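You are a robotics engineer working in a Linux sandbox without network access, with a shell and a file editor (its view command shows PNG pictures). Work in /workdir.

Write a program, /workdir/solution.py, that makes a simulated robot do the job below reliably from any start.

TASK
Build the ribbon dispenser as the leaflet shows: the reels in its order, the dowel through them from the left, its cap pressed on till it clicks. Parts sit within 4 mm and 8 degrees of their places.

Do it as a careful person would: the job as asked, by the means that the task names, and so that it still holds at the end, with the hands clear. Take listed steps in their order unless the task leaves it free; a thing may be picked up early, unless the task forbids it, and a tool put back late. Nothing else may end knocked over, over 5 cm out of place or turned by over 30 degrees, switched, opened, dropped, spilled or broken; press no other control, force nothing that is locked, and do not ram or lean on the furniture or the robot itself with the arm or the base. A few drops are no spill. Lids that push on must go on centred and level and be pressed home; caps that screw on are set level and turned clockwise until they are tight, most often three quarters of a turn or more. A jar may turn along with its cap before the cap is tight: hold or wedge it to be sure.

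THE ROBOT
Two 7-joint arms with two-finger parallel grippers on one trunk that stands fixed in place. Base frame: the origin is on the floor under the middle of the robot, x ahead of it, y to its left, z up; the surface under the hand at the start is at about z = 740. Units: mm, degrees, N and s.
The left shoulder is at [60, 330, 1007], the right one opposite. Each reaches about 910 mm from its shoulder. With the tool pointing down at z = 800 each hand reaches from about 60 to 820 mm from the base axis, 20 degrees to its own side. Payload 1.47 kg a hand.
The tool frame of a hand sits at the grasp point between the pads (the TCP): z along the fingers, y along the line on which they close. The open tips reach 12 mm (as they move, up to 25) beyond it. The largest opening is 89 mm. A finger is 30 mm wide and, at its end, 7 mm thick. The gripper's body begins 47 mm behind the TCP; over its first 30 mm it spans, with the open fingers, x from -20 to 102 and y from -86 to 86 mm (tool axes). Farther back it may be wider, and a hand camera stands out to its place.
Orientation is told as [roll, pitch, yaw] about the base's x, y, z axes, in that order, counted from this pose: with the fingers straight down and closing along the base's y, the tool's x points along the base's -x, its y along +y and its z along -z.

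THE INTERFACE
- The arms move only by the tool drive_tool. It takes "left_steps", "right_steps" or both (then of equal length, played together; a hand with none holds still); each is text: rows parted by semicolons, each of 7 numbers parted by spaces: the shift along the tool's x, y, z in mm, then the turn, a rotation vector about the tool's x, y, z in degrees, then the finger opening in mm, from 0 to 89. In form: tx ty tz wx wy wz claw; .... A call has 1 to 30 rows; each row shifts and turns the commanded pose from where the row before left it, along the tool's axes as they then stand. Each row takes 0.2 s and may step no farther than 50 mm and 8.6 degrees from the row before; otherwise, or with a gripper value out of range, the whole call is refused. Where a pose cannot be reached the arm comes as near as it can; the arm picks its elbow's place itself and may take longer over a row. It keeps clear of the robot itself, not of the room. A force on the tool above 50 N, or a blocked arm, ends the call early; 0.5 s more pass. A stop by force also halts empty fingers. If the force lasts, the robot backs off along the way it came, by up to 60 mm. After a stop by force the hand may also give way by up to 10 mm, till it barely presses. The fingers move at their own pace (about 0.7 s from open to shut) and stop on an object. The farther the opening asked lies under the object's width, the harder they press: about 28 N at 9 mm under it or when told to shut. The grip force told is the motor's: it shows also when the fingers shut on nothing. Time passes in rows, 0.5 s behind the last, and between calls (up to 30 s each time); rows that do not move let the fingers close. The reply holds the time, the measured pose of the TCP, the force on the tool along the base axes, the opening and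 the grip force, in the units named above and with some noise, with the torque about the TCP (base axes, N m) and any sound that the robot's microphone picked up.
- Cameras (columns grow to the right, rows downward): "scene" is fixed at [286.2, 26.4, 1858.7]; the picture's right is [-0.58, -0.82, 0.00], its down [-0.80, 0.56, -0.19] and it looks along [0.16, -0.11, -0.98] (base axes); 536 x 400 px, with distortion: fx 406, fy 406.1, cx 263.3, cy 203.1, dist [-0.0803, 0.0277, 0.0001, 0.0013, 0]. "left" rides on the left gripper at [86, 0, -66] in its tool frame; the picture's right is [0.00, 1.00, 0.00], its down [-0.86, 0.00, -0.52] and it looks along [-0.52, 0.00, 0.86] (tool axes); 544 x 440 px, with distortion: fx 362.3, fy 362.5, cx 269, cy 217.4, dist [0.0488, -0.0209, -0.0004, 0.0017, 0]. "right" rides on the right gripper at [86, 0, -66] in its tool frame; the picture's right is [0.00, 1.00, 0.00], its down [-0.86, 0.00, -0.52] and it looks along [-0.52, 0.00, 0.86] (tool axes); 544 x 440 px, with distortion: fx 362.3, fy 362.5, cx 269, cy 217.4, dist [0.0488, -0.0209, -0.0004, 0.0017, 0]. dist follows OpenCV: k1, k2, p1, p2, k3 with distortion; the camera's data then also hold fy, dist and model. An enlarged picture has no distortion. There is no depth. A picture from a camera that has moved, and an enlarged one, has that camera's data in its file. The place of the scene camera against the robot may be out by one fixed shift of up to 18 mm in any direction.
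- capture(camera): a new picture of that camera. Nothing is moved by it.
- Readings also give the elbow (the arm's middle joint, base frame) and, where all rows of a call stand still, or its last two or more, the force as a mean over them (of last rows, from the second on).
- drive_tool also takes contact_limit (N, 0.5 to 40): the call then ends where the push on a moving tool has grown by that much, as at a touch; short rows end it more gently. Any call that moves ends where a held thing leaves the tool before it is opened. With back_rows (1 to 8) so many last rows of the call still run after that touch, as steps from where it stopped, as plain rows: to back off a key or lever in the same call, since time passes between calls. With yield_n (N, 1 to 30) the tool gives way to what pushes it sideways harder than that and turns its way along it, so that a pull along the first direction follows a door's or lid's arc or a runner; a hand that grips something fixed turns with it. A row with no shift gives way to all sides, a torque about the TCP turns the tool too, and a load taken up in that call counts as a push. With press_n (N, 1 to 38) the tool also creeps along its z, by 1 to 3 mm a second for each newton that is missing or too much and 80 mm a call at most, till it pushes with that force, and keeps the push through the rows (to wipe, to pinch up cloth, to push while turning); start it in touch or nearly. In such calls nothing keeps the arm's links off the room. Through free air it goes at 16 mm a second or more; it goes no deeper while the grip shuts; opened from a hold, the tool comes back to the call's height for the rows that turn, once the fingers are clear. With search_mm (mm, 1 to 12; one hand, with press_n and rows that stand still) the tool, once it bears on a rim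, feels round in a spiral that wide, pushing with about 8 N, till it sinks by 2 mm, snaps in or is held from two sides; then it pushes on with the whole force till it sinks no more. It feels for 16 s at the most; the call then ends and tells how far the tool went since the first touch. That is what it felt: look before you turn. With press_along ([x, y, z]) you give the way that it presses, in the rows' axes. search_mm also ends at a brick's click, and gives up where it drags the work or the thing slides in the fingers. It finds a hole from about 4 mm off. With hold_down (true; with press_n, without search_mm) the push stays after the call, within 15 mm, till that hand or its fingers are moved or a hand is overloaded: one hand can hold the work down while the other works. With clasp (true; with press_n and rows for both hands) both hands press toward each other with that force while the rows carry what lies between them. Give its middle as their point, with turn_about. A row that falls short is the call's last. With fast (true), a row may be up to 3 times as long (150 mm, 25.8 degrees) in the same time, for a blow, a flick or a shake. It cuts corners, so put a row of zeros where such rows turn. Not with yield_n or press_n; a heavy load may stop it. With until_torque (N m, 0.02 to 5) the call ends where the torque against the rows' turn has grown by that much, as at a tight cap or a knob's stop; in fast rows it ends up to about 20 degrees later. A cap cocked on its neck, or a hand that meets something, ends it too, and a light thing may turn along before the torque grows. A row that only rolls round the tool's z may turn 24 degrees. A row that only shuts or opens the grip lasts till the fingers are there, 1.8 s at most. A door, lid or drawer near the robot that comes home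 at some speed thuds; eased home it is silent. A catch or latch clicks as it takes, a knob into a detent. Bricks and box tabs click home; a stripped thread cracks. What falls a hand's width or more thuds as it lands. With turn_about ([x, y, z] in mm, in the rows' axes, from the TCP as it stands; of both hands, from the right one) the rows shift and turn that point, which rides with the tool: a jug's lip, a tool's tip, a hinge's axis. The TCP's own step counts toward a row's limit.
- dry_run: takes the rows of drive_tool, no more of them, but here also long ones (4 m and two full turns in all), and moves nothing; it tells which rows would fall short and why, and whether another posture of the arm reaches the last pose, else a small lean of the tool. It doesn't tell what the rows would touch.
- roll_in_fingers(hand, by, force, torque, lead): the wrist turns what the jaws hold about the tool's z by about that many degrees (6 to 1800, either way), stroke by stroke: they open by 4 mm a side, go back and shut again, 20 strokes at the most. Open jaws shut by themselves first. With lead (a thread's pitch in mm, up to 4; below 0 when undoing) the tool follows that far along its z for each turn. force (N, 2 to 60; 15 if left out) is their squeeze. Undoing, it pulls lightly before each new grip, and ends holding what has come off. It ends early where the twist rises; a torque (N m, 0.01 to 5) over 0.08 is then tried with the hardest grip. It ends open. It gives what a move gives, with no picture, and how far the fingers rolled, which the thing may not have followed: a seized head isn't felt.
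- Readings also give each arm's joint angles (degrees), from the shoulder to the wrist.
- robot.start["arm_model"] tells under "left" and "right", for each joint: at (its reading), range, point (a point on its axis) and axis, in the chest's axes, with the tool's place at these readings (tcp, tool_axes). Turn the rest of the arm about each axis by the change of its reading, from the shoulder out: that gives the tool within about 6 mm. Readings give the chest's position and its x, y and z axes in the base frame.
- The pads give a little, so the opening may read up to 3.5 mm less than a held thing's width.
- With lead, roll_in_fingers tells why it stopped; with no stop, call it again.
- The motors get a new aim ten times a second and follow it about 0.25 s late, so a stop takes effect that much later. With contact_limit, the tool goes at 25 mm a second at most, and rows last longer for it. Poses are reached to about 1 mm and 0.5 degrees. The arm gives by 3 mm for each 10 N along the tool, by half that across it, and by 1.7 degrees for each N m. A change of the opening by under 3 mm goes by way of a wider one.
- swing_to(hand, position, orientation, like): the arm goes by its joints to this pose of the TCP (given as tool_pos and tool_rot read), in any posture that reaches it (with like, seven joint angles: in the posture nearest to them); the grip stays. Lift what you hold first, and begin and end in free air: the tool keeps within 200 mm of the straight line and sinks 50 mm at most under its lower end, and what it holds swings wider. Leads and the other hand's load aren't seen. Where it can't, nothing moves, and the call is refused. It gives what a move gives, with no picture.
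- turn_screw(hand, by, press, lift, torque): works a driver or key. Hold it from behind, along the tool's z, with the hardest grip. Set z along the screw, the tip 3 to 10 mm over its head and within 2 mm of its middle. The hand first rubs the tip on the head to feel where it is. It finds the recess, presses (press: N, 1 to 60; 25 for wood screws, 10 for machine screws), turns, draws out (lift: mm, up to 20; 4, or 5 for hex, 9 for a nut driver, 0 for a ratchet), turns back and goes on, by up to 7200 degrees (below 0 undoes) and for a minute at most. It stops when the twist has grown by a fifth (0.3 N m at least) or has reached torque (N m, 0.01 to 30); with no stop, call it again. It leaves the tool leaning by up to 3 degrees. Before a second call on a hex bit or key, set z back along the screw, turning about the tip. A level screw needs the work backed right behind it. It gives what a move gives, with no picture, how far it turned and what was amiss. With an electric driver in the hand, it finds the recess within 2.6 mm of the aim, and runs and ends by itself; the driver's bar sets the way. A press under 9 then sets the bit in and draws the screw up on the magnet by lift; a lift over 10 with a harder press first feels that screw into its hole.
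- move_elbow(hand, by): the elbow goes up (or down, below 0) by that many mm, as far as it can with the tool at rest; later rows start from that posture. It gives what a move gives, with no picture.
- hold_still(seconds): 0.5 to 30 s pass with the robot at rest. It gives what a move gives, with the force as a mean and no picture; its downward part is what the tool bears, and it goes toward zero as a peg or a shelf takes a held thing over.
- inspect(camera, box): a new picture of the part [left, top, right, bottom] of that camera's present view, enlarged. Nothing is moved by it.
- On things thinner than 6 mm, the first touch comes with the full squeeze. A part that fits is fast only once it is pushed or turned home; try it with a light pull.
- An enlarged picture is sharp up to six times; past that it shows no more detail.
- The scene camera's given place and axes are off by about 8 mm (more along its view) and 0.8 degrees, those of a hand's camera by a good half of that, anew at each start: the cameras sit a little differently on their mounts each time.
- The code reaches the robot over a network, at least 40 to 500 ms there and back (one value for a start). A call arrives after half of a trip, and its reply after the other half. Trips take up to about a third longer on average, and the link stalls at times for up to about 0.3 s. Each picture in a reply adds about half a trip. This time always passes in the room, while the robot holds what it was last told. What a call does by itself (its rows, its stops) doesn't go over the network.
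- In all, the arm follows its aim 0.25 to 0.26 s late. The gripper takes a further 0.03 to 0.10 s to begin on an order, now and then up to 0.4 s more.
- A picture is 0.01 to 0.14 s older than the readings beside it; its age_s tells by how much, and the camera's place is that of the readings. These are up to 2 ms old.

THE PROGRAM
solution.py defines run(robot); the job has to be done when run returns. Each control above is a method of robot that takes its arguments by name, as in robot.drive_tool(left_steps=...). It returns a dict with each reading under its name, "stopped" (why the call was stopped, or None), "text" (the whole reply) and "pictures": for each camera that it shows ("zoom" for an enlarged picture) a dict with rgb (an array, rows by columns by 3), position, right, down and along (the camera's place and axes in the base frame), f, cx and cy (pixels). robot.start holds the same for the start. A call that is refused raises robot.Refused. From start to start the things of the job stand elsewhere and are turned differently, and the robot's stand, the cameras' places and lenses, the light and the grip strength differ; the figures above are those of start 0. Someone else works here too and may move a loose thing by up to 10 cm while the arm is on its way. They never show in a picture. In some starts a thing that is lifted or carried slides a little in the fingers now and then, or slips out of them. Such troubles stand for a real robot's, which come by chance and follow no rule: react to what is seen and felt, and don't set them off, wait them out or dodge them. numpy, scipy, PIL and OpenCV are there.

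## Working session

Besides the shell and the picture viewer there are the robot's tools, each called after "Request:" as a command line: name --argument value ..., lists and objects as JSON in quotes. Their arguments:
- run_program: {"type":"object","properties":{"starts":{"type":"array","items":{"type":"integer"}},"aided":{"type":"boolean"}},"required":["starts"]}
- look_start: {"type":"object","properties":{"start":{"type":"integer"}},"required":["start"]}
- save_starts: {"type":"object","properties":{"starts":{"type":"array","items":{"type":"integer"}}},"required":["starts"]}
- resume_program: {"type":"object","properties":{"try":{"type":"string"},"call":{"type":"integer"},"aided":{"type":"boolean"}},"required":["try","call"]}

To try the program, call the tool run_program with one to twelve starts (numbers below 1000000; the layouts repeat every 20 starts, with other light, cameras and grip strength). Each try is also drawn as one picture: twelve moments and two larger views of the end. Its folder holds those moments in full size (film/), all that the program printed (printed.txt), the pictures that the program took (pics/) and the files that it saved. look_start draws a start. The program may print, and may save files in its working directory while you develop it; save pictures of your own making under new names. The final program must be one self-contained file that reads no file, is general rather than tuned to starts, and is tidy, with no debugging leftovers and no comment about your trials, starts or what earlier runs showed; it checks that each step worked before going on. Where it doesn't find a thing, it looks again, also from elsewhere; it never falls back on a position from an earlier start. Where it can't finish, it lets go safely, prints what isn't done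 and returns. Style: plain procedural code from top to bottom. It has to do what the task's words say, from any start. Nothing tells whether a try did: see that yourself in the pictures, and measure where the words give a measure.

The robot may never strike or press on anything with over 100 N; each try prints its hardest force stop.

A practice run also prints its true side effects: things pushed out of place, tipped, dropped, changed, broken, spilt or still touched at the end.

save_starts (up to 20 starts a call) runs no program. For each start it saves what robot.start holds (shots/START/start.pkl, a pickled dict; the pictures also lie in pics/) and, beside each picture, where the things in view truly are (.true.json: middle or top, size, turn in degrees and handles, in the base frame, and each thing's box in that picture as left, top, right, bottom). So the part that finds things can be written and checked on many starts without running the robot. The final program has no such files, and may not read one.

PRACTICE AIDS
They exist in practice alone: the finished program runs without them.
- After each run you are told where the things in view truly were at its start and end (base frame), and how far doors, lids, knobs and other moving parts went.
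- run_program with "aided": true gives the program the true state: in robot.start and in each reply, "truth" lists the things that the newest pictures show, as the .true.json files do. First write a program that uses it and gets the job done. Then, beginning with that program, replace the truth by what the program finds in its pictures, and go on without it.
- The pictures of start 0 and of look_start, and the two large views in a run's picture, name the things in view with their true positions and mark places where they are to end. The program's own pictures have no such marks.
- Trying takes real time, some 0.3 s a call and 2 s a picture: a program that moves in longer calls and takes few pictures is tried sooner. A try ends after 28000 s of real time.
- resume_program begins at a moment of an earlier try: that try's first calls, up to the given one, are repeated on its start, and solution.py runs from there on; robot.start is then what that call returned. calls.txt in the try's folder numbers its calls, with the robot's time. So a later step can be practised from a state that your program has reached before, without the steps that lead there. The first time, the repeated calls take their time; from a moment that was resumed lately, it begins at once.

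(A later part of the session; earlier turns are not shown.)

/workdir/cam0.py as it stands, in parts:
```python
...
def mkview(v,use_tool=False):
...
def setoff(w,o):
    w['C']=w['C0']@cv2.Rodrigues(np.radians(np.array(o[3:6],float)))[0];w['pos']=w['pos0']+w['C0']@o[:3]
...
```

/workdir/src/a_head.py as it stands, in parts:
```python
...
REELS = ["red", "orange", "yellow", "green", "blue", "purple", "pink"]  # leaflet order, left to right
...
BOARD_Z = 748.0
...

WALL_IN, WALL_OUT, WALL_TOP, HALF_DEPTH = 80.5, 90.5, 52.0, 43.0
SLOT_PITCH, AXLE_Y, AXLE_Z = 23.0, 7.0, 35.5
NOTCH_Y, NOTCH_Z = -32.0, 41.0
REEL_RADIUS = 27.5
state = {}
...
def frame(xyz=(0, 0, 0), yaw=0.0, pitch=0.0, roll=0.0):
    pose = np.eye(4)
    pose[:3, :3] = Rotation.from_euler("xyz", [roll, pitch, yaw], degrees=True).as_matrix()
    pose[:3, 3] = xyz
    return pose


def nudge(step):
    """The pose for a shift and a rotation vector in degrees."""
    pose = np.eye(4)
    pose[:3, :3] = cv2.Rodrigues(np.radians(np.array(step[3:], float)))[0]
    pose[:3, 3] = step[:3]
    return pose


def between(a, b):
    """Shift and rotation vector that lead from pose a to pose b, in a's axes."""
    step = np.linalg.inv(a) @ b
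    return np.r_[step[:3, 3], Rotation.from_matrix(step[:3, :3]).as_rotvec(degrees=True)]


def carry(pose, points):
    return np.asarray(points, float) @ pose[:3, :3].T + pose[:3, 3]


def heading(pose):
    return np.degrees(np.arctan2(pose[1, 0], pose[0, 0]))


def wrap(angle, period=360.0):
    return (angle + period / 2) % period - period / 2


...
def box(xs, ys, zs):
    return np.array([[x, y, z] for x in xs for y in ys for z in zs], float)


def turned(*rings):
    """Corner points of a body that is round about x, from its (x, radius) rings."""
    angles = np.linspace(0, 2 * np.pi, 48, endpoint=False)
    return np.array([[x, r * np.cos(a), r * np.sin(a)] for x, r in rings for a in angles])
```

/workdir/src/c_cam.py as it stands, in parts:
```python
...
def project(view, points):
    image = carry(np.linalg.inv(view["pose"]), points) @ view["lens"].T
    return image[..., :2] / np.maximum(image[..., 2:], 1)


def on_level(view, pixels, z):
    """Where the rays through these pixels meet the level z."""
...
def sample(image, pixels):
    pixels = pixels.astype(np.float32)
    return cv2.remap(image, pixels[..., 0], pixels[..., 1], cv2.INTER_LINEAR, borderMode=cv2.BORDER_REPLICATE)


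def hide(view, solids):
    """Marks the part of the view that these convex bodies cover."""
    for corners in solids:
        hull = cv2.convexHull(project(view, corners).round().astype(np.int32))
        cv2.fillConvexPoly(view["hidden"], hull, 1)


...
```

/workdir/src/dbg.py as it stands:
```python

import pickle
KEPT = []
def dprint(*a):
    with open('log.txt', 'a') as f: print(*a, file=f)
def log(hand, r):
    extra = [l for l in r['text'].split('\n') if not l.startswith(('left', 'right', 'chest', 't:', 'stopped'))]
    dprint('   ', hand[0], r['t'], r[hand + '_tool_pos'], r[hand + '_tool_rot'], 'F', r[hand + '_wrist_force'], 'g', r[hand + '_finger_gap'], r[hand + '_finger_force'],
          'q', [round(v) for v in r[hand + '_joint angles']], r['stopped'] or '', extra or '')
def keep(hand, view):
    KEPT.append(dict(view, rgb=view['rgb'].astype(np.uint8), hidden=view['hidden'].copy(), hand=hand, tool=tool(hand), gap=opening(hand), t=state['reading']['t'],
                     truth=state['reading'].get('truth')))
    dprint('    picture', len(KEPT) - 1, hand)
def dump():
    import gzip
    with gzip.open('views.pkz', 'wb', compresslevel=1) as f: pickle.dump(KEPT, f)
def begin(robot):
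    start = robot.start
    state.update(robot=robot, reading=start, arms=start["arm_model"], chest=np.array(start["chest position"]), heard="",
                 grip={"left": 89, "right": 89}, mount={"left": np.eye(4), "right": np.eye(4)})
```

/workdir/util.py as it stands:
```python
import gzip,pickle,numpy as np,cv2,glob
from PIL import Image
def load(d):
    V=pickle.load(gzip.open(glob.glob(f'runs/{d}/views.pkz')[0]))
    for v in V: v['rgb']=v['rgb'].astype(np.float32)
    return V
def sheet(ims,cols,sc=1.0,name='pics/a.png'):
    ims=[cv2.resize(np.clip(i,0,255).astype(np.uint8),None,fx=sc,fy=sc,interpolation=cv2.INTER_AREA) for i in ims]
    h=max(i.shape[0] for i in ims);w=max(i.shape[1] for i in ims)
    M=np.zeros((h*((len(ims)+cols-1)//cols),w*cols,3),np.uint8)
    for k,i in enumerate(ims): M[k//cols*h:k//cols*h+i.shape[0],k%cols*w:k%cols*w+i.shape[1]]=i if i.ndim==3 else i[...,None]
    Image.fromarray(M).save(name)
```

```bash
cd /workdir/src; cat > d_find.py <<'E'

# ---------------------------------------------------------------- finding things

def stand_lines():
    lines = [((-75, y, 16), (75, y, 16)) for y in (-22.5, -15.5, 29.5, 36.5)]
    for side in (-1, 1):
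        corners = [(WALL_IN, -42), (WALL_IN, NOTCH_Y - 5.5), (86.5, NOTCH_Y - 5.5), (86.5, NOTCH_Y + 5.5),
                   (WALL_IN, NOTCH_Y + 5.5), (WALL_IN, 42)]
        lines += [((side * a[0], a[1], WALL_TOP), (side * b[0], b[1], WALL_TOP)) for a, b in zip(corners, corners[1:])]
    return np.array(lines, float)


# For each thing: its convex solids, further edges, its hue, the hue's spread and its least saturation.
DEPTH = (-HALF_DEPTH, HALF_DEPTH)
THINGS = {
    "stand": {"solids": [box((-WALL_OUT, -WALL_IN), DEPTH, (0, WALL_TOP)), box((WALL_IN, WALL_OUT), DEPTH, (0, WALL_TOP)),
                         box((-WALL_IN, WALL_IN), DEPTH, (0, 8))], "lines": stand_lines(), "colour": (0, 1e4, 0.2)},
    "dowel": {"solids": [turned((-109, 10), (-107, 12), (-91, 12), (-89, 10)), turned((-89, 5), (104, 5), (109, 2.5))],
              "colour": (35, 22, 0.25)},
    "cap": {"solids": [turned((-11, 10), (-9, 12), (9, 12), (11, 10))], "colour": (334, 17, 0.2)},
    "bar": {"solids": [box((-86, 86), (-5, 5), (-5, 5))], "colour": (138, 35, 0.11)},
}
for reel, colour in zip(REELS, [(358, 11, 0.4), (26, 11, 0.56), (52, 10, 0.42), (126, 30, 0.29), (216, 22, 0.3),
                                (275, 22, 0.25), (330, 17, 0.17)]):
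    THINGS[reel] = {"solids": [turned((-9, REEL_RADIUS), (9, REEL_RADIUS))], "colour": colour}

FLAT = (20, 20, 0, 0, 0, 15)  # how far a thing that lies on the board may be off: x, y, z, and turns about them


def ramp(values, middle, width):
    return np.clip((values - middle) / width + 0.5, 0, 1)


def on_board(points, margin=0.0):
    local = carry(np.linalg.inv(state["board"]), points)
    return (np.abs(local[..., 0]) < 175 + margin) & (np.abs(local[..., 1]) < 390 + margin)


def likeness(view, name):
    """How much each pixel has the thing's colour, with the board taken as neutral grey."""
    if "hsv" not in view:
        rows, columns = view["hidden"].shape
        board = on_board(on_level(view, np.dstack(np.meshgrid(range(columns), range(rows))), BOARD_Z), -8)
        smooth = cv2.GaussianBlur(view["rgb"], (0, 0), 0.8)
        pixels = smooth[board & (view["hidden"] == 0)] if board.mean() > 0.1 else smooth.reshape(-1, 3)
        tint = np.ptp(pixels, axis=1) / (pixels.max(1) + 1)
        view["hsv"] = cv2.cvtColor(smooth / np.median(pixels[tint <= np.median(tint)], axis=0), cv2.COLOR_RGB2HSV)
    hue, saturation, value = np.moveaxis(view["hsv"], 2, 0)
    middle, spread, least = THINGS[name]["colour"]
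    like = ramp(-np.abs(wrap(hue - middle)), -spread, 0.5 * spread) * ramp(saturation, least, 0.1) * ramp(value, 0.4, 0.2)
    return like.astype(np.float32)


def solids_at(name, pose):
    return [carry(pose, solid) for solid in THINGS[name]["solids"]]


def outline(view, name, pose):
    """Points along the thing's visible edges, their outward normals in the view, and the share in view."""
    solids = solids_at(name, pose)
    flat = [project(view, solid).astype(np.float32) for solid in solids]
    hulls = [cv2.convexHull(corners, returnPoints=False)[:, 0] for corners in flat]
    chains = [solid[np.r_[hull, hull[0]]] for solid, hull in zip(solids, hulls)]
    chains += [carry(pose, line) for line in THINGS[name].get("lines", [])]
    points, normals = [], []
    for number, chain in enumerate(chains):
        sides = np.diff(project(view, chain), axis=0)
        lengths = np.linalg.norm(sides, axis=1) + 1e-9
        ends = np.cumsum(lengths)
        at = np.arange(min(1.5, ends[-1] / 2), ends[-1], max(3.0, ends[-1] / 400))
        side = np.searchsorted(ends, at)
        found = chain[side + 1] + (chain[side] - chain[side + 1]) * ((ends[side] - at) / lengths[side])[:, None]
        outer = np.ones(len(at), bool)
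        for other, (corners, hull) in enumerate(zip(flat, hulls)):
            if other != number < len(solids):
                outer &= [cv2.pointPolygonTest(corners[hull], tuple(p), True) < -1 for p in project(view, found)]
        points.append(found[outer])
        normals.append((sides[side, ::-1] * (1, -1) / lengths[side, None])[outer])
    points, normals = np.concatenate(points), np.concatenate(normals)
    seen = sample(view["hidden"], project(view, points)[None].round())[0] == 0
    seen &= (np.abs(project(view, points) / view["hidden"].shape[::-1] - 0.5) < 0.49).all(1)
    return points[seen], normals[seen], seen.mean()


def nearest_edges(view, like, pixels, normals, reach):
    """Distance along each normal to the best edge, and how clear it is (0 to 1).

    With a likeness map that is where the thing's colour ends; without, any change of colour."""
    offsets = np.arange(-reach - 1, reach + 1.1, 0.5)
    spots = pixels[:, None] + offsets[:, None] * normals[:, None]
    along = normals[:, None, ::-1] * (1, -1)
    profile = sum(sample(view["rgb"] if like is None else like, spots + k * along) for k in (-1, 0, 1)) / 3
    if like is None:
        slope = np.linalg.norm(profile[:, 4:] - profile[:, :-4], axis=2) / (profile.mean((1, 2))[:, None] + 20) / 0.2
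    else:
        slope = np.maximum(profile[:, :-4] - profile[:, 4:], 0) / 0.4
    offsets = offsets[2:-2]
    peaks = (slope[:, 1:-1] >= slope[:, :-2]) & (slope[:, 1:-1] > slope[:, 2:])
    merit = peaks * np.sqrt(slope[:, 1:-1]) * np.exp(-(offsets[1:-1] / reach) ** 2)
    row, best = np.arange(len(pixels)), merit.argmax(1) + 1
    before, top, after = slope[row, best - 1], slope[row, best], slope[row, best + 1]
    fine = np.clip(0.25 * (before - after) / np.minimum(before - 2 * top + after, -1e-6), -0.25, 0.25)
    return offsets[best] + fine, np.minimum(top, 1) * peaks.any(1)


def fit(name, pose, views, slack=FLAT, axes=np.eye(4), reach=12):
    """Moves the thing's model onto its edges in the views. Returns the pose and a score from 0 to 1.

    slack is how far it may be off along and about the axes."""
    likes = [None if name == "stand" else likeness(view, name) for view in views]
    slack, total, score = np.array(slack, float), np.zeros(6), 0.0
    for span in (reach, reach, 0.7 * reach, 0.5 * reach, 4, 4, 2.5, 2.5, 2.5):
        pivot = axes.copy()
        pivot[:3, 3] = pose[:3, 3]
        trials = [pivot @ nudge(0.01 * unit) @ np.linalg.inv(pivot) for unit in np.eye(6)]
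        slopes, gaps, weights, shares = [], [], [], []
        for view, like in zip(views, likes):
            points, normals, share = outline(view, name, pose)
            shares.append(share)
            if len(points) > 8:
                pixels = project(view, points)
                gap, weight = nearest_edges(view, like if span > 3 else None, pixels, normals, span)
                slopes.append(np.array([((project(view, carry(t, points)) - pixels) * normals).sum(1) for t in trials]).T)
                gaps.append(gap)
                weights.append(weight)
        if not gaps:
            return pose, 0.0
        slope, gap, weight = np.concatenate(slopes) * slack / 0.01, np.concatenate(gaps), np.concatenate(weights)
        score = (weight * (np.abs(gap) < 1.5)).mean() * min(1, max(shares) / 0.5)
        step = np.zeros(6)
        for scale in (span, span / 2, span / 4):
            trust = weight / (1 + ((gap - slope @ step) / scale) ** 2) ** 2 / 4
            step = np.linalg.solve(slope.T @ (slope * trust[:, None]) + np.eye(6), slope.T @ (trust * gap) - total)
        total += step
        pose = pivot @ nudge(step * slack) @ np.linalg.inv(pivot) @ pose
    if name != "stand":
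        score *= min(1, max(filled(view, like, name, pose) for view, like in zip(views, likes)) / 0.55)
    return pose, score


def filled(view, like, name, pose):
    """How much more of the thing's colour lies inside its outline than just outside."""
    body = {**view, "hidden": np.zeros_like(view["hidden"])}
    hide(body, solids_at(name, pose))
    inside = (body["hidden"] > 0) & (view["hidden"] == 0)
    around = (cv2.dilate(body["hidden"], np.ones((13, 13))) > cv2.dilate(body["hidden"], np.ones((5, 5))))
    return like[inside].mean() - like[around].mean() if inside.any() and around.any() else 0.0


def candidates(view, name, size, z, count):
    """The spots on level z where a rectangle of this size has most of the thing's colour, as poses."""
    scale = 2.0
    across, ahead = np.meshgrid(np.arange(-450, 450, scale), np.arange(-260, 230, scale))
    points = carry(state["board"], np.dstack([ahead, across, np.full(ahead.shape, z - BOARD_Z)]))
    like = likeness(view, name) * (view["hidden"] == 0)
    like[[0, -1]] = like[:, [0, -1]] = 0
    plan = sample(like, project(view, points))
    radius = np.hypot(*size) / 2 + 10
    across, ahead = np.meshgrid(*[np.arange(-(radius // scale), radius // scale + 1) * scale] * 2)
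    yaws = np.arange(0, 180, np.clip(500 / size[0], 3, 15))
    scores = []
    for yaw in np.radians(yaws):
        beyond = np.maximum(np.abs(ahead * np.cos(yaw) + across * np.sin(yaw)) - size[0] / 2,
                            np.abs(across * np.cos(yaw) - ahead * np.sin(yaw)) - size[1] / 2)
        inside, around = ramp(-beyond, 0, scale), (beyond > 2) & (beyond < 10)
        scores.append(cv2.filter2D(plan, -1, inside / inside.sum() - 0.8 * around / around.sum()))
    best, turn = np.max(scores, 0), np.argmax(scores, 0)
    poses = []
    while len(poses) < count and best.max() > 0.2:
        spot = np.unravel_index(best.argmax(), best.shape)
        poses.append(frame(points[spot], heading(state["board"]) + yaws[turn[spot]]))
        best[np.linalg.norm(points - points[spot], axis=2) < 15] = 0
    return poses

E
cat > ../t10.py <<'E'
import sys,time,importlib
from util import *
import solution as s
def draw(v,name,pose,im,col=(0,255,0)):
    p,n,_=s.outline(v,name,pose)
    for q in s.project(v,p): cv2.circle(im,tuple((q*16).round().astype(int)),8,col,-1,shift=4)
if __name__=='__main__':
  ims=[]
  for d in ('007_start3','007_start6'):
    V=load(d);k=d.split('start')[1]
    import json
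    T={x['name']:x for x in json.load(open(f'shots/{k}/pics/000_scene.true.json'))['things']}
    s.state['board']=s.frame(np.array(T['guide bar']['centre'])+[105,20,-13])
    for i,names in ((6,['stand']),(13,['stand']),(7,['red','pink','green','yellow']),(8,['yellow']),(9,['dowel']),(14,['orange','blue','purple']),(15,['cap']),(16,['bar'])):
        v=V[i];im=v['rgb'].astype(np.uint8)
        for n in names:
            size,z,zz={'stand':((165,86),760,748),'dowel':((218,12),765,765),'cap':((22,24),764,764),'bar':((172,10),761,761)}.get(n,((22,55),785,781))
            t=time.time();R=[]
            for c in s.candidates(v,n,size,z,3):
                c[2,3]=zz
                for f in ((0,180) if n in('stand','dowel') else (0,90) if n=='cap' else (0,)):
                    R.append(s.fit(n,c@s.frame(yaw=f),[v]))
            R.sort(key=lambda r:-r[1]);p=R[0][0]
            tr=[x for m,x in T.items() if (n+' ' in m+' ') and not (n=='dowel' and 'cap' in m)][0]
            print(d,i,n,(p[:3,3]-tr['centre']).round(1),round(s.heading(p),1),tr['yaw'],[round(float(r[1]),2) for r in R],round(time.time()-t,1))
            draw(v,n,p,im)
        ims.append(im)
  sheet([ims[i] for i in (0,2,4,8,13,14)],3,1)
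E
cat a_head.py b_arm.py c_cam.py d_find.py dbg.py collect.py > ../solution.py; cd ..; python3 t10.py
```

```text
007_start3 6 stand [  0.5  -1.4 -26. ] -152.5 -152.0 [0.9, 0.72, 0.69, 0.61, 0.49, 0.45] 2.2
007_start3 13 stand [  9.1   3.9 -26. ] -152.2 -152.0 [0.74, 0.73, 0.68, 0.5, 0.49, 0.44] 1.6
007_start3 7 red [ 2.  -0.6  0. ] 89.8 -175.0 [0.86, 0.85, 0.85] 0.6
007_start3 7 pink [-0.1 -9.5  0. ] 91.1 -175.0 [0.59, 0.11, 0.09] 0.5
007_start3 7 green [ 0.2 10.9  0. ] 92.0 -175.0 [0.28, 0.15, 0.11] 0.5
007_start3 7 yellow [-0.4 -1.4  0. ] 89.9 -175.0 [0.79, 0.12, 0.07] 0.5
007_start3 8 yellow [-1.8 -0.7  0. ] 89.8 -175.0 [0.87, 0.86, 0.83] 0.6
007_start3 9 dowel [-0.2 -1.1  0. ] -90.1 -85.0 [0.97, 0.97, 0.97, 0.82, 0.77, 0.7] 1.4
007_start3 14 orange [-2.9 -1.3  0. ] 90.7 -175.0 [0.61, 0.32, 0.23] 0.4
007_start3 14 blue [-0.1 -0.4  0. ] 90.1 -175.0 [0.95, 0.51, 0.14] 0.4
007_start3 14 purple [ 0.1 -0.6  0. ] 92.0 -175.0 [0.82, 0.19, 0.11] 0.4
007_start3 15 cap [-0.4 -0.3  0. ] 89.9 -90.0 [0.9, 0.79, 0.14, 0.13, 0.09, 0.08] 0.4
007_start3 16 bar [-0.5 -1.   0. ] 90.1 -90.0 [0.97, 0.93, 0.87] 2.0
007_start6 6 stand [  0.8  -0.5 -26. ] 3.6 4.0 [0.92, 0.78, 0.64, 0.58, 0.57, 0.42] 1.7
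007_start6 13 stand [  0.4  -0.3 -26. ] 3.7 4.0 [0.91, 0.72, 0.62, 0.59, 0.49, 0.42] 1.5
007_start6 7 red [ 1.  -0.2  0. ] 89.6 179.0 [0.99, 0.9, 0.75] 0.6
007_start6 7 pink [-1.4  0.2  0. ] 90.9 179.0 [0.84, 0.18, 0.11] 0.5
007_start6 7 green [ 0.3 11.1  0. ] 89.9 179.0 [0.34, 0.23, 0.16] 0.5
007_start6 7 yellow [ 0.2 -0.7  0. ] 89.8 179.0 [0.81, 0.26, 0.25] 0.5
007_start6 8 yellow [ 0.5 -0.2  0. ] 89.6 179.0 [0.95, 0.93, 0.72] 0.6
007_start6 9 dowel [ 0.6 -0.5  0. ] -90.4 -86.0 [0.98, 0.98, 0.89, 0.85, 0.78, 0.73] 1.7
007_start6 14 orange [-1.9  0.3  0. ] 89.4 179.0 [0.91, 0.91, 0.79] 0.6
007_start6 14 blue [-0.   0.2  0. ] 89.7 179.0 [0.89, 0.34, 0.28] 0.5
007_start6 14 purple [ 1.5 11.2  0. ] 91.6 179.0 [0.32, 0.28, 0.24] 0.4
007_start6 15 cap [-0.4  0.6  0. ] -0.1 -90.0 [1.0, 1.0, 0.56, 0.39, 0.11, 0.06] 0.4
007_start6 16 bar [-0.  -0.7  0. ] 89.7 -90.0 [0.97, 0.88, 0.88] 1.6
```

```bash
cd /workdir/src; python3 - <<'E'
s=open('d_find.py').read()
s=s.replace('''    THINGS[reel] = {"solids": [turned((-9, REEL_RADIUS), (9, REEL_RADIUS))], "colour": colour}''','''    THINGS[reel] = {"solids": [turned((x - 0.75, REEL_RADIUS), (x + 0.75, REEL_RADIUS)) for x in (-8.25, 8.25)]
                    + [turned((-7.5, 25), (7.5, 25))], "colour": colour}''')
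s=s.replace('''    flat = [project(view, solid).astype(np.float32) for solid in solids]
    hulls = [cv2.convexHull(corners, returnPoints=False)[:, 0] for corners in flat]
    chains = [solid[np.r_[hull, hull[0]]] for solid, hull in zip(solids, hulls)]
''','''    hulls = [cv2.convexHull(project(view, solid).astype(np.float32), returnPoints=False)[:, 0] for solid in solids]
    chains = [solid[np.r_[hull, hull[0]]] for solid, hull in zip(solids, hulls)]
''')
s=s.replace('''    points, normals = [], []
    for number, chain in enumerate(chains):
        sides = np.diff(project(view, chain), axis=0)
        lengths = np.linalg.norm(sides, axis=1) + 1e-9
        ends = np.cumsum(lengths)
''','''    corners = [project(view, chain) for chain in chains]
    spans = [np.linalg.norm(np.diff(corner, axis=0), axis=1) + 1e-9 for corner in corners]
    outward = [np.diff(corner, axis=0)[:, ::-1] * (1, -1) / span[:, None] for corner, span in zip(corners, spans)]
    points, normals = [], []
    for number, (chain, lengths) in enumerate(zip(chains, spans)):
        ends = np.cumsum(lengths)
''')
s=s.replace('''        for other, (corners, hull) in enumerate(zip(flat, hulls)):
            if other != number < len(solids):
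                outer &= [cv2.pointPolygonTest(corners[hull], tuple(p), True) < -1 for p in project(view, found)]
''','''        for other in range(len(solids)):
            if other != number and number < len(solids):
                outer &= ((project(view, found)[:, None] - corners[other][:-1]) * outward[other]).sum(2).max(1) > 0.5
''')
s=s.replace("normals.append((sides[side, ::-1] * (1, -1) / lengths[side, None])[outer])","normals.append(outward[number][side][outer])")
s=s.replace("for span in (reach, reach, 0.7 * reach, 0.5 * reach, 4, 4, 2.5, 2.5, 2.5):","for span in (reach, reach, 0.7 * reach, 0.5 * reach, 6, 4, 2.5, 2.5, 2.5):")
s+='''
def poses_near(name, view):
    """Ways in which the thing may lie in this view, to start fits from."""
    poses = []
    if name == "stand":
        for spot in candidates(view, name, (168, 88), BOARD_Z + 14, 3):
            poses += [spot @ frame((x, y, -14), yaw) for yaw in (0, 180) for x, y in ((0, 0), (-7, 0), (7, 0))]
    elif name == "dowel":
        for spot in candidates(view, name, (218, 12), BOARD_Z + 17, 3):
            poses += [spot @ frame(yaw=yaw) for yaw in (0, 180)]
    elif name == "bar":
        poses = candidates(view, name, (172, 10), BOARD_Z + 13, 2)
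    elif name == "cap":
        for spot in candidates(view, name, (24, 24), BOARD_Z + 16, 3):
            poses += [spot @ frame(yaw=yaw) for yaw in (0, 90)]
    else:
        for spot in candidates(view, name, (30, 55), BOARD_Z + 33, 3):
            poses += [spot @ frame(yaw=yaw) for yaw in (0, -40, 40)]
    return poses

'''
open('d_find.py','w').write(s)
s=open('../t10.py').read()
a=s.index("            size,z,zz");b=s.index("            R.sort")
s=s[:a]+"            t=time.time();R=[s.fit(n,c,[v],reach=12 if n=='stand' else 18) for c in s.poses_near(n,v)]\n"+s[b:]
s=s.replace("for r in R],round","for r in R[:6]],round").replace("(0,2,4,8,13,14)","(1,2,5,8,13,14)")
open('../t10.py','w').write(s)
E
cat a_head.py b_arm.py c_cam.py d_find.py dbg.py collect.py > ../solution.py; cd ..; python3 t10.py
```

```text
007_start3 6 stand [  0.5  -1.4 -26. ] -152.5 -152.0 [0.9, 0.9, 0.75, 0.74, 0.74, 0.72] 2.3
007_start3 13 stand [  0.2  -0.6 -26. ] -152.2 -152.0 [0.91, 0.91, 0.74, 0.74, 0.74, 0.73] 2.1
007_start3 7 red [-0.5 -0.6  0. ] 89.9 -175.0 [0.98, 0.98, 0.98, 0.97, 0.41, 0.4] 0.7
007_start3 7 pink [-0.2 -1.   0. ] 89.9 -175.0 [0.86, 0.43, 0.39, 0.38, 0.31, 0.12] 0.6
007_start3 7 green [ 0.8 -0.3  0. ] 89.8 -175.0 [0.88, 0.31, 0.31, 0.3, 0.25, 0.12] 0.6
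007_start3 7 yellow [-0.4 -1.3  0. ] 89.9 -175.0 [0.8, 0.41, 0.37, 0.36, 0.33, 0.16] 0.6
007_start3 8 yellow [ 0.6 -0.7  0. ] 89.8 -175.0 [0.86, 0.86, 0.86, 0.86, 0.86, 0.86] 0.7
007_start3 9 dowel [-0.2 -1.1  0. ] -90.1 -85.0 [0.97, 0.97, 0.97, 0.84, 0.77, 0.7] 1.4
007_start3 14 orange [-0.1  0.   0. ] 92.0 -175.0 [0.86, 0.85, 0.26, 0.24, 0.21, 0.19] 0.6
007_start3 14 blue [ 0.  -0.4  0. ] 90.1 -175.0 [0.93, 0.44, 0.41, 0.31, 0.3, 0.22] 0.6
007_start3 14 purple [ 0.1 -0.6  0. ] 91.8 -175.0 [0.85, 0.34, 0.31, 0.29, 0.15, 0.12] 0.6
007_start3 15 cap [-0.4 -0.3  0. ] 89.8 -90.0 [0.9, 0.79, 0.2, 0.18, 0.09, 0.08] 0.4
007_start3 16 bar [-0.5 -1.   0. ] 90.1 -90.0 [0.97, 0.86] 2.0
007_start6 6 stand [  0.8  -0.5 -26. ] 3.6 4.0 [0.92, 0.92, 0.82, 0.82, 0.78, 0.78] 2.4
007_start6 13 stand [  0.4  -0.3 -26. ] 3.7 4.0 [0.92, 0.91, 0.8, 0.79, 0.72, 0.71] 2.7
007_start6 7 red [ 0.5 -0.2  0. ] 89.6 179.0 [0.98, 0.98, 0.97, 0.97, 0.97, 0.91] 0.9
007_start6 7 pink [-0.1  0.2  0. ] 91.1 179.0 [0.81, 0.54, 0.51, 0.48, 0.24, 0.23] 0.8
007_start6 7 green [ 1.1 -1.1  0. ] 89.4 179.0 [0.91, 0.32, 0.3, 0.3, 0.27, 0.15] 0.9
007_start6 7 yellow [ 0.3 -0.7  0. ] 89.7 179.0 [0.82, 0.82, 0.82, 0.53, 0.51, 0.43] 0.9
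007_start6 8 yellow [ 0.7 -0.2  0. ] 89.6 179.0 [0.9, 0.89, 0.89, 0.68, 0.67, 0.67] 0.9
007_start6 9 dowel [ 0.6 -0.5  0. ] -90.4 -86.0 [0.98, 0.98, 0.98, 0.78, 0.78, 0.72] 1.9
007_start6 14 orange [0.5 0.3 0. ] 89.7 179.0 [0.89, 0.89, 0.89, 0.89, 0.89, 0.88] 1.0
007_start6 14 blue [0.  0.2 0. ] 89.7 179.0 [0.95, 0.42, 0.4, 0.38, 0.38, 0.32] 0.9
007_start6 14 purple [-0.5  0.4  0. ] 89.6 179.0 [0.88, 0.35, 0.35, 0.31, 0.22, 0.2] 0.9
007_start6 15 cap [-0.4  0.6  0. ] -0.1 -90.0 [1.0, 1.0, 1.0, 0.53] 0.5
007_start6 16 bar [-0.  -0.7  0. ] 89.7 -90.0 [0.97, 0.88] 2.5
```

View /workdir/pics/a.png

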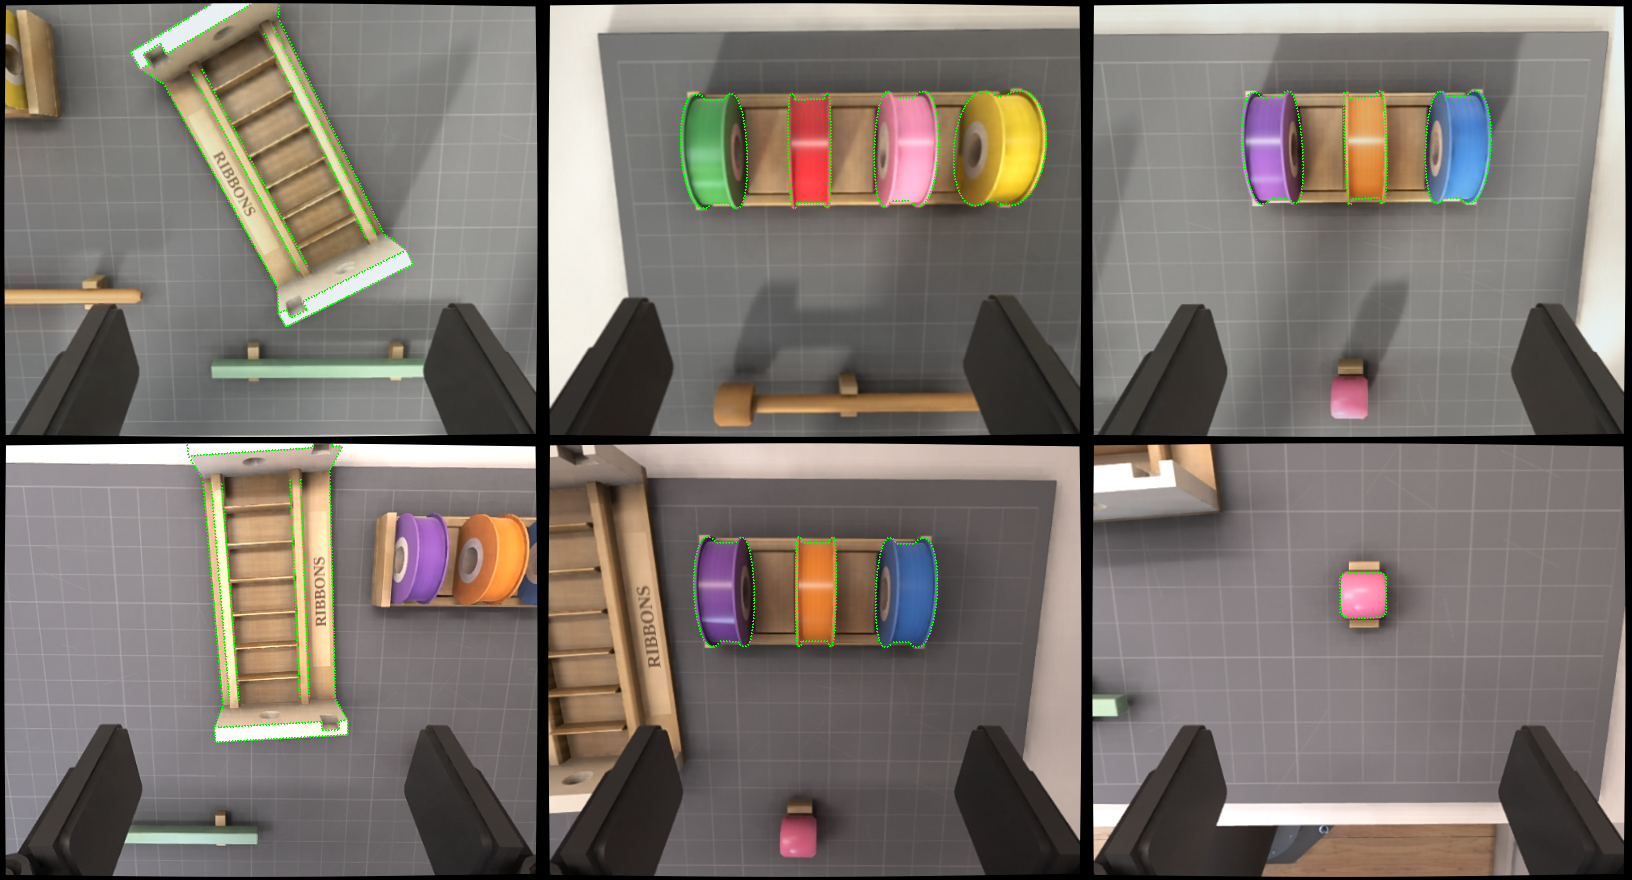

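```bash
cd /workdir; sed -i 's/^WALL_IN, WALL_OUT, WALL_TOP, HALF_DEPTH = 80.5, 90.5/WALL_IN, WALL_OUT, WALL_TOP, HALF_DEPTH = 81.0, 91.0/' src/a_head.py; cat > mk.sh <<'E'
#!/bin/sh
cd /workdir/src; cat a_head.py b_arm.py c_cam.py d_find.py "$@" > ../solution.py
E
chmod +x mk.sh; ./mk.sh dbg.py collect.py; cat > t11.py <<'E'
import pickle,numpy as np,cam0,solution as s
V=pickle.load(open('runs/005_start1/views.pkl','rb'));x=np.load('off1.npy')
W=[]
for v in V:
    w=cam0.mkview(v);cam0.setoff(w,x);P=np.eye(4);P[:3,:3]=w['C'];P[:3,3]=w['pos']
    W.append(dict(rgb=w['rgb'].astype(np.float32),lens=w['K'],pose=P,hidden=np.zeros(w['rgb'].shape[:2],np.uint8)))
p0=s.frame((474,-91,748),68.2)
for i in range(0,36,4):
    p,sc=s.fit('stand',p0,[W[i]],reach=6);print(i,p[:3,3].round(2),round(s.heading(p),2),round(sc,2))
p,sc=s.fit('stand',p0,W[::4],slack=(5,5,5,2,2,2),reach=6);print(p[:3,3].round(2),s.between(p0,p).round(2))
E={}
for sd in (-1,1):
    E[f'out{sd}']=((sd*91,-35,52),(sd*91,35,52),(sd,0,0));E[f'in{sd}']=((sd*81,-20,52),(sd*81,35,52),(sd,0,0))
    E[f'front{sd}']=((sd*83,-43,52),(sd*89,-43,52),(0,1,0));E[f'back{sd}']=((sd*83,43,52),(sd*89,43,52),(0,1,0))
    E[f'nf{sd}']=((sd*82.5,-37.5,52),(sd*85,-37.5,52),(0,1,0));E[f'nb{sd}']=((sd*82.5,-26.5,52),(sd*85,-26.5,52),(0,1,0));E[f'ne{sd}']=((sd*86.5,-35,52),(sd*86.5,-29,52),(sd,0,0))
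for n,(a,b,d) in E.items():
    R=[]
    for i,w in enumerate(W):
        if i%4==0: continue
        P=s.carry(p,np.linspace(a,b,6));uv=s.project(w,P)
        if (uv<12).any() or (uv>[530,428]).any(): continue
        t=uv[-1]-uv[0];nn=np.array([t[1],-t[0]])/np.linalg.norm(t);k=((s.project(w,P+p[:3,:3]@d)-uv)@nn).mean()
        if abs(k)<2.2: continue
        g,wt=s.nearest_edges(w,None,uv,np.tile(nn,(6,1)),4);
        if wt.mean()>0.7: R.append(round(float(np.median(g)/k),2))
    print(n,np.median(R).round(2) if R else None,R)
E
python3 t11.py
```

```text
0 [473.57 -91.56 748.  ] 68.28 0.68
4 [473.76 -91.32 748.  ] 68.42 0.98
8 [474.45 -91.54 748.  ] 68.51 0.81
12 [473.54 -91.16 748.  ] 68.31 0.86
16 [474.68 -91.45 748.  ] 68.31 0.79
20 [473.34 -91.72 748.  ] 68.35 0.71
24 [473.64 -91.57 748.  ] 68.28 0.91
28 [473.26 -91.37 748.  ] 68.55 0.85
32 [473.89 -91.61 748.  ] 68.37 0.98
[473.64 -91.52 747.54] [-0.62  0.14 -0.46  0.1   0.29  0.16]
out-1 0.01 [0.01, -0.06, 0.24]
in-1 -0.27 [-0.27]
front-1 -0.07 [-0.0, -0.13, 0.43, 0.22, -0.05, -0.07, -0.23, -0.47, -0.61]
back-1 0.02 [0.07, 0.16, -0.04, 0.22, -0.03, -0.04, 0.19, -0.2]
nf-1 0.23 [0.23, 0.42, 0.54, 0.05, 0.2, 0.28, 0.09, -0.29, 0.7]
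nb-1 -0.22 [-0.13, -0.24, 0.33, -0.22, -0.16, -0.32, -0.21, -0.48, -0.73]
ne-1 -0.2 [-0.31, -0.18, -0.18, -0.23]
out1 -0.22 [-0.4, -0.04]
in1 -0.65 [-0.65, -0.25, -0.72]
front1 -0.27 [-0.26, -0.28, 0.17, -0.47]
back1 0.37 [0.37, 0.29, 0.38, 0.5, -0.04]
nf1 0.26 [0.26, 0.11, 0.2, 0.59, 0.53, 0.42, 0.4, -0.17, -0.69]
nb1 -0.12 [-0.12, -0.29, -0.03, -0.18, 0.21, -0.06, 0.15, -0.47, -0.83]
ne1 -0.22 [-0.62, -0.21, -0.24, -0.14]
```

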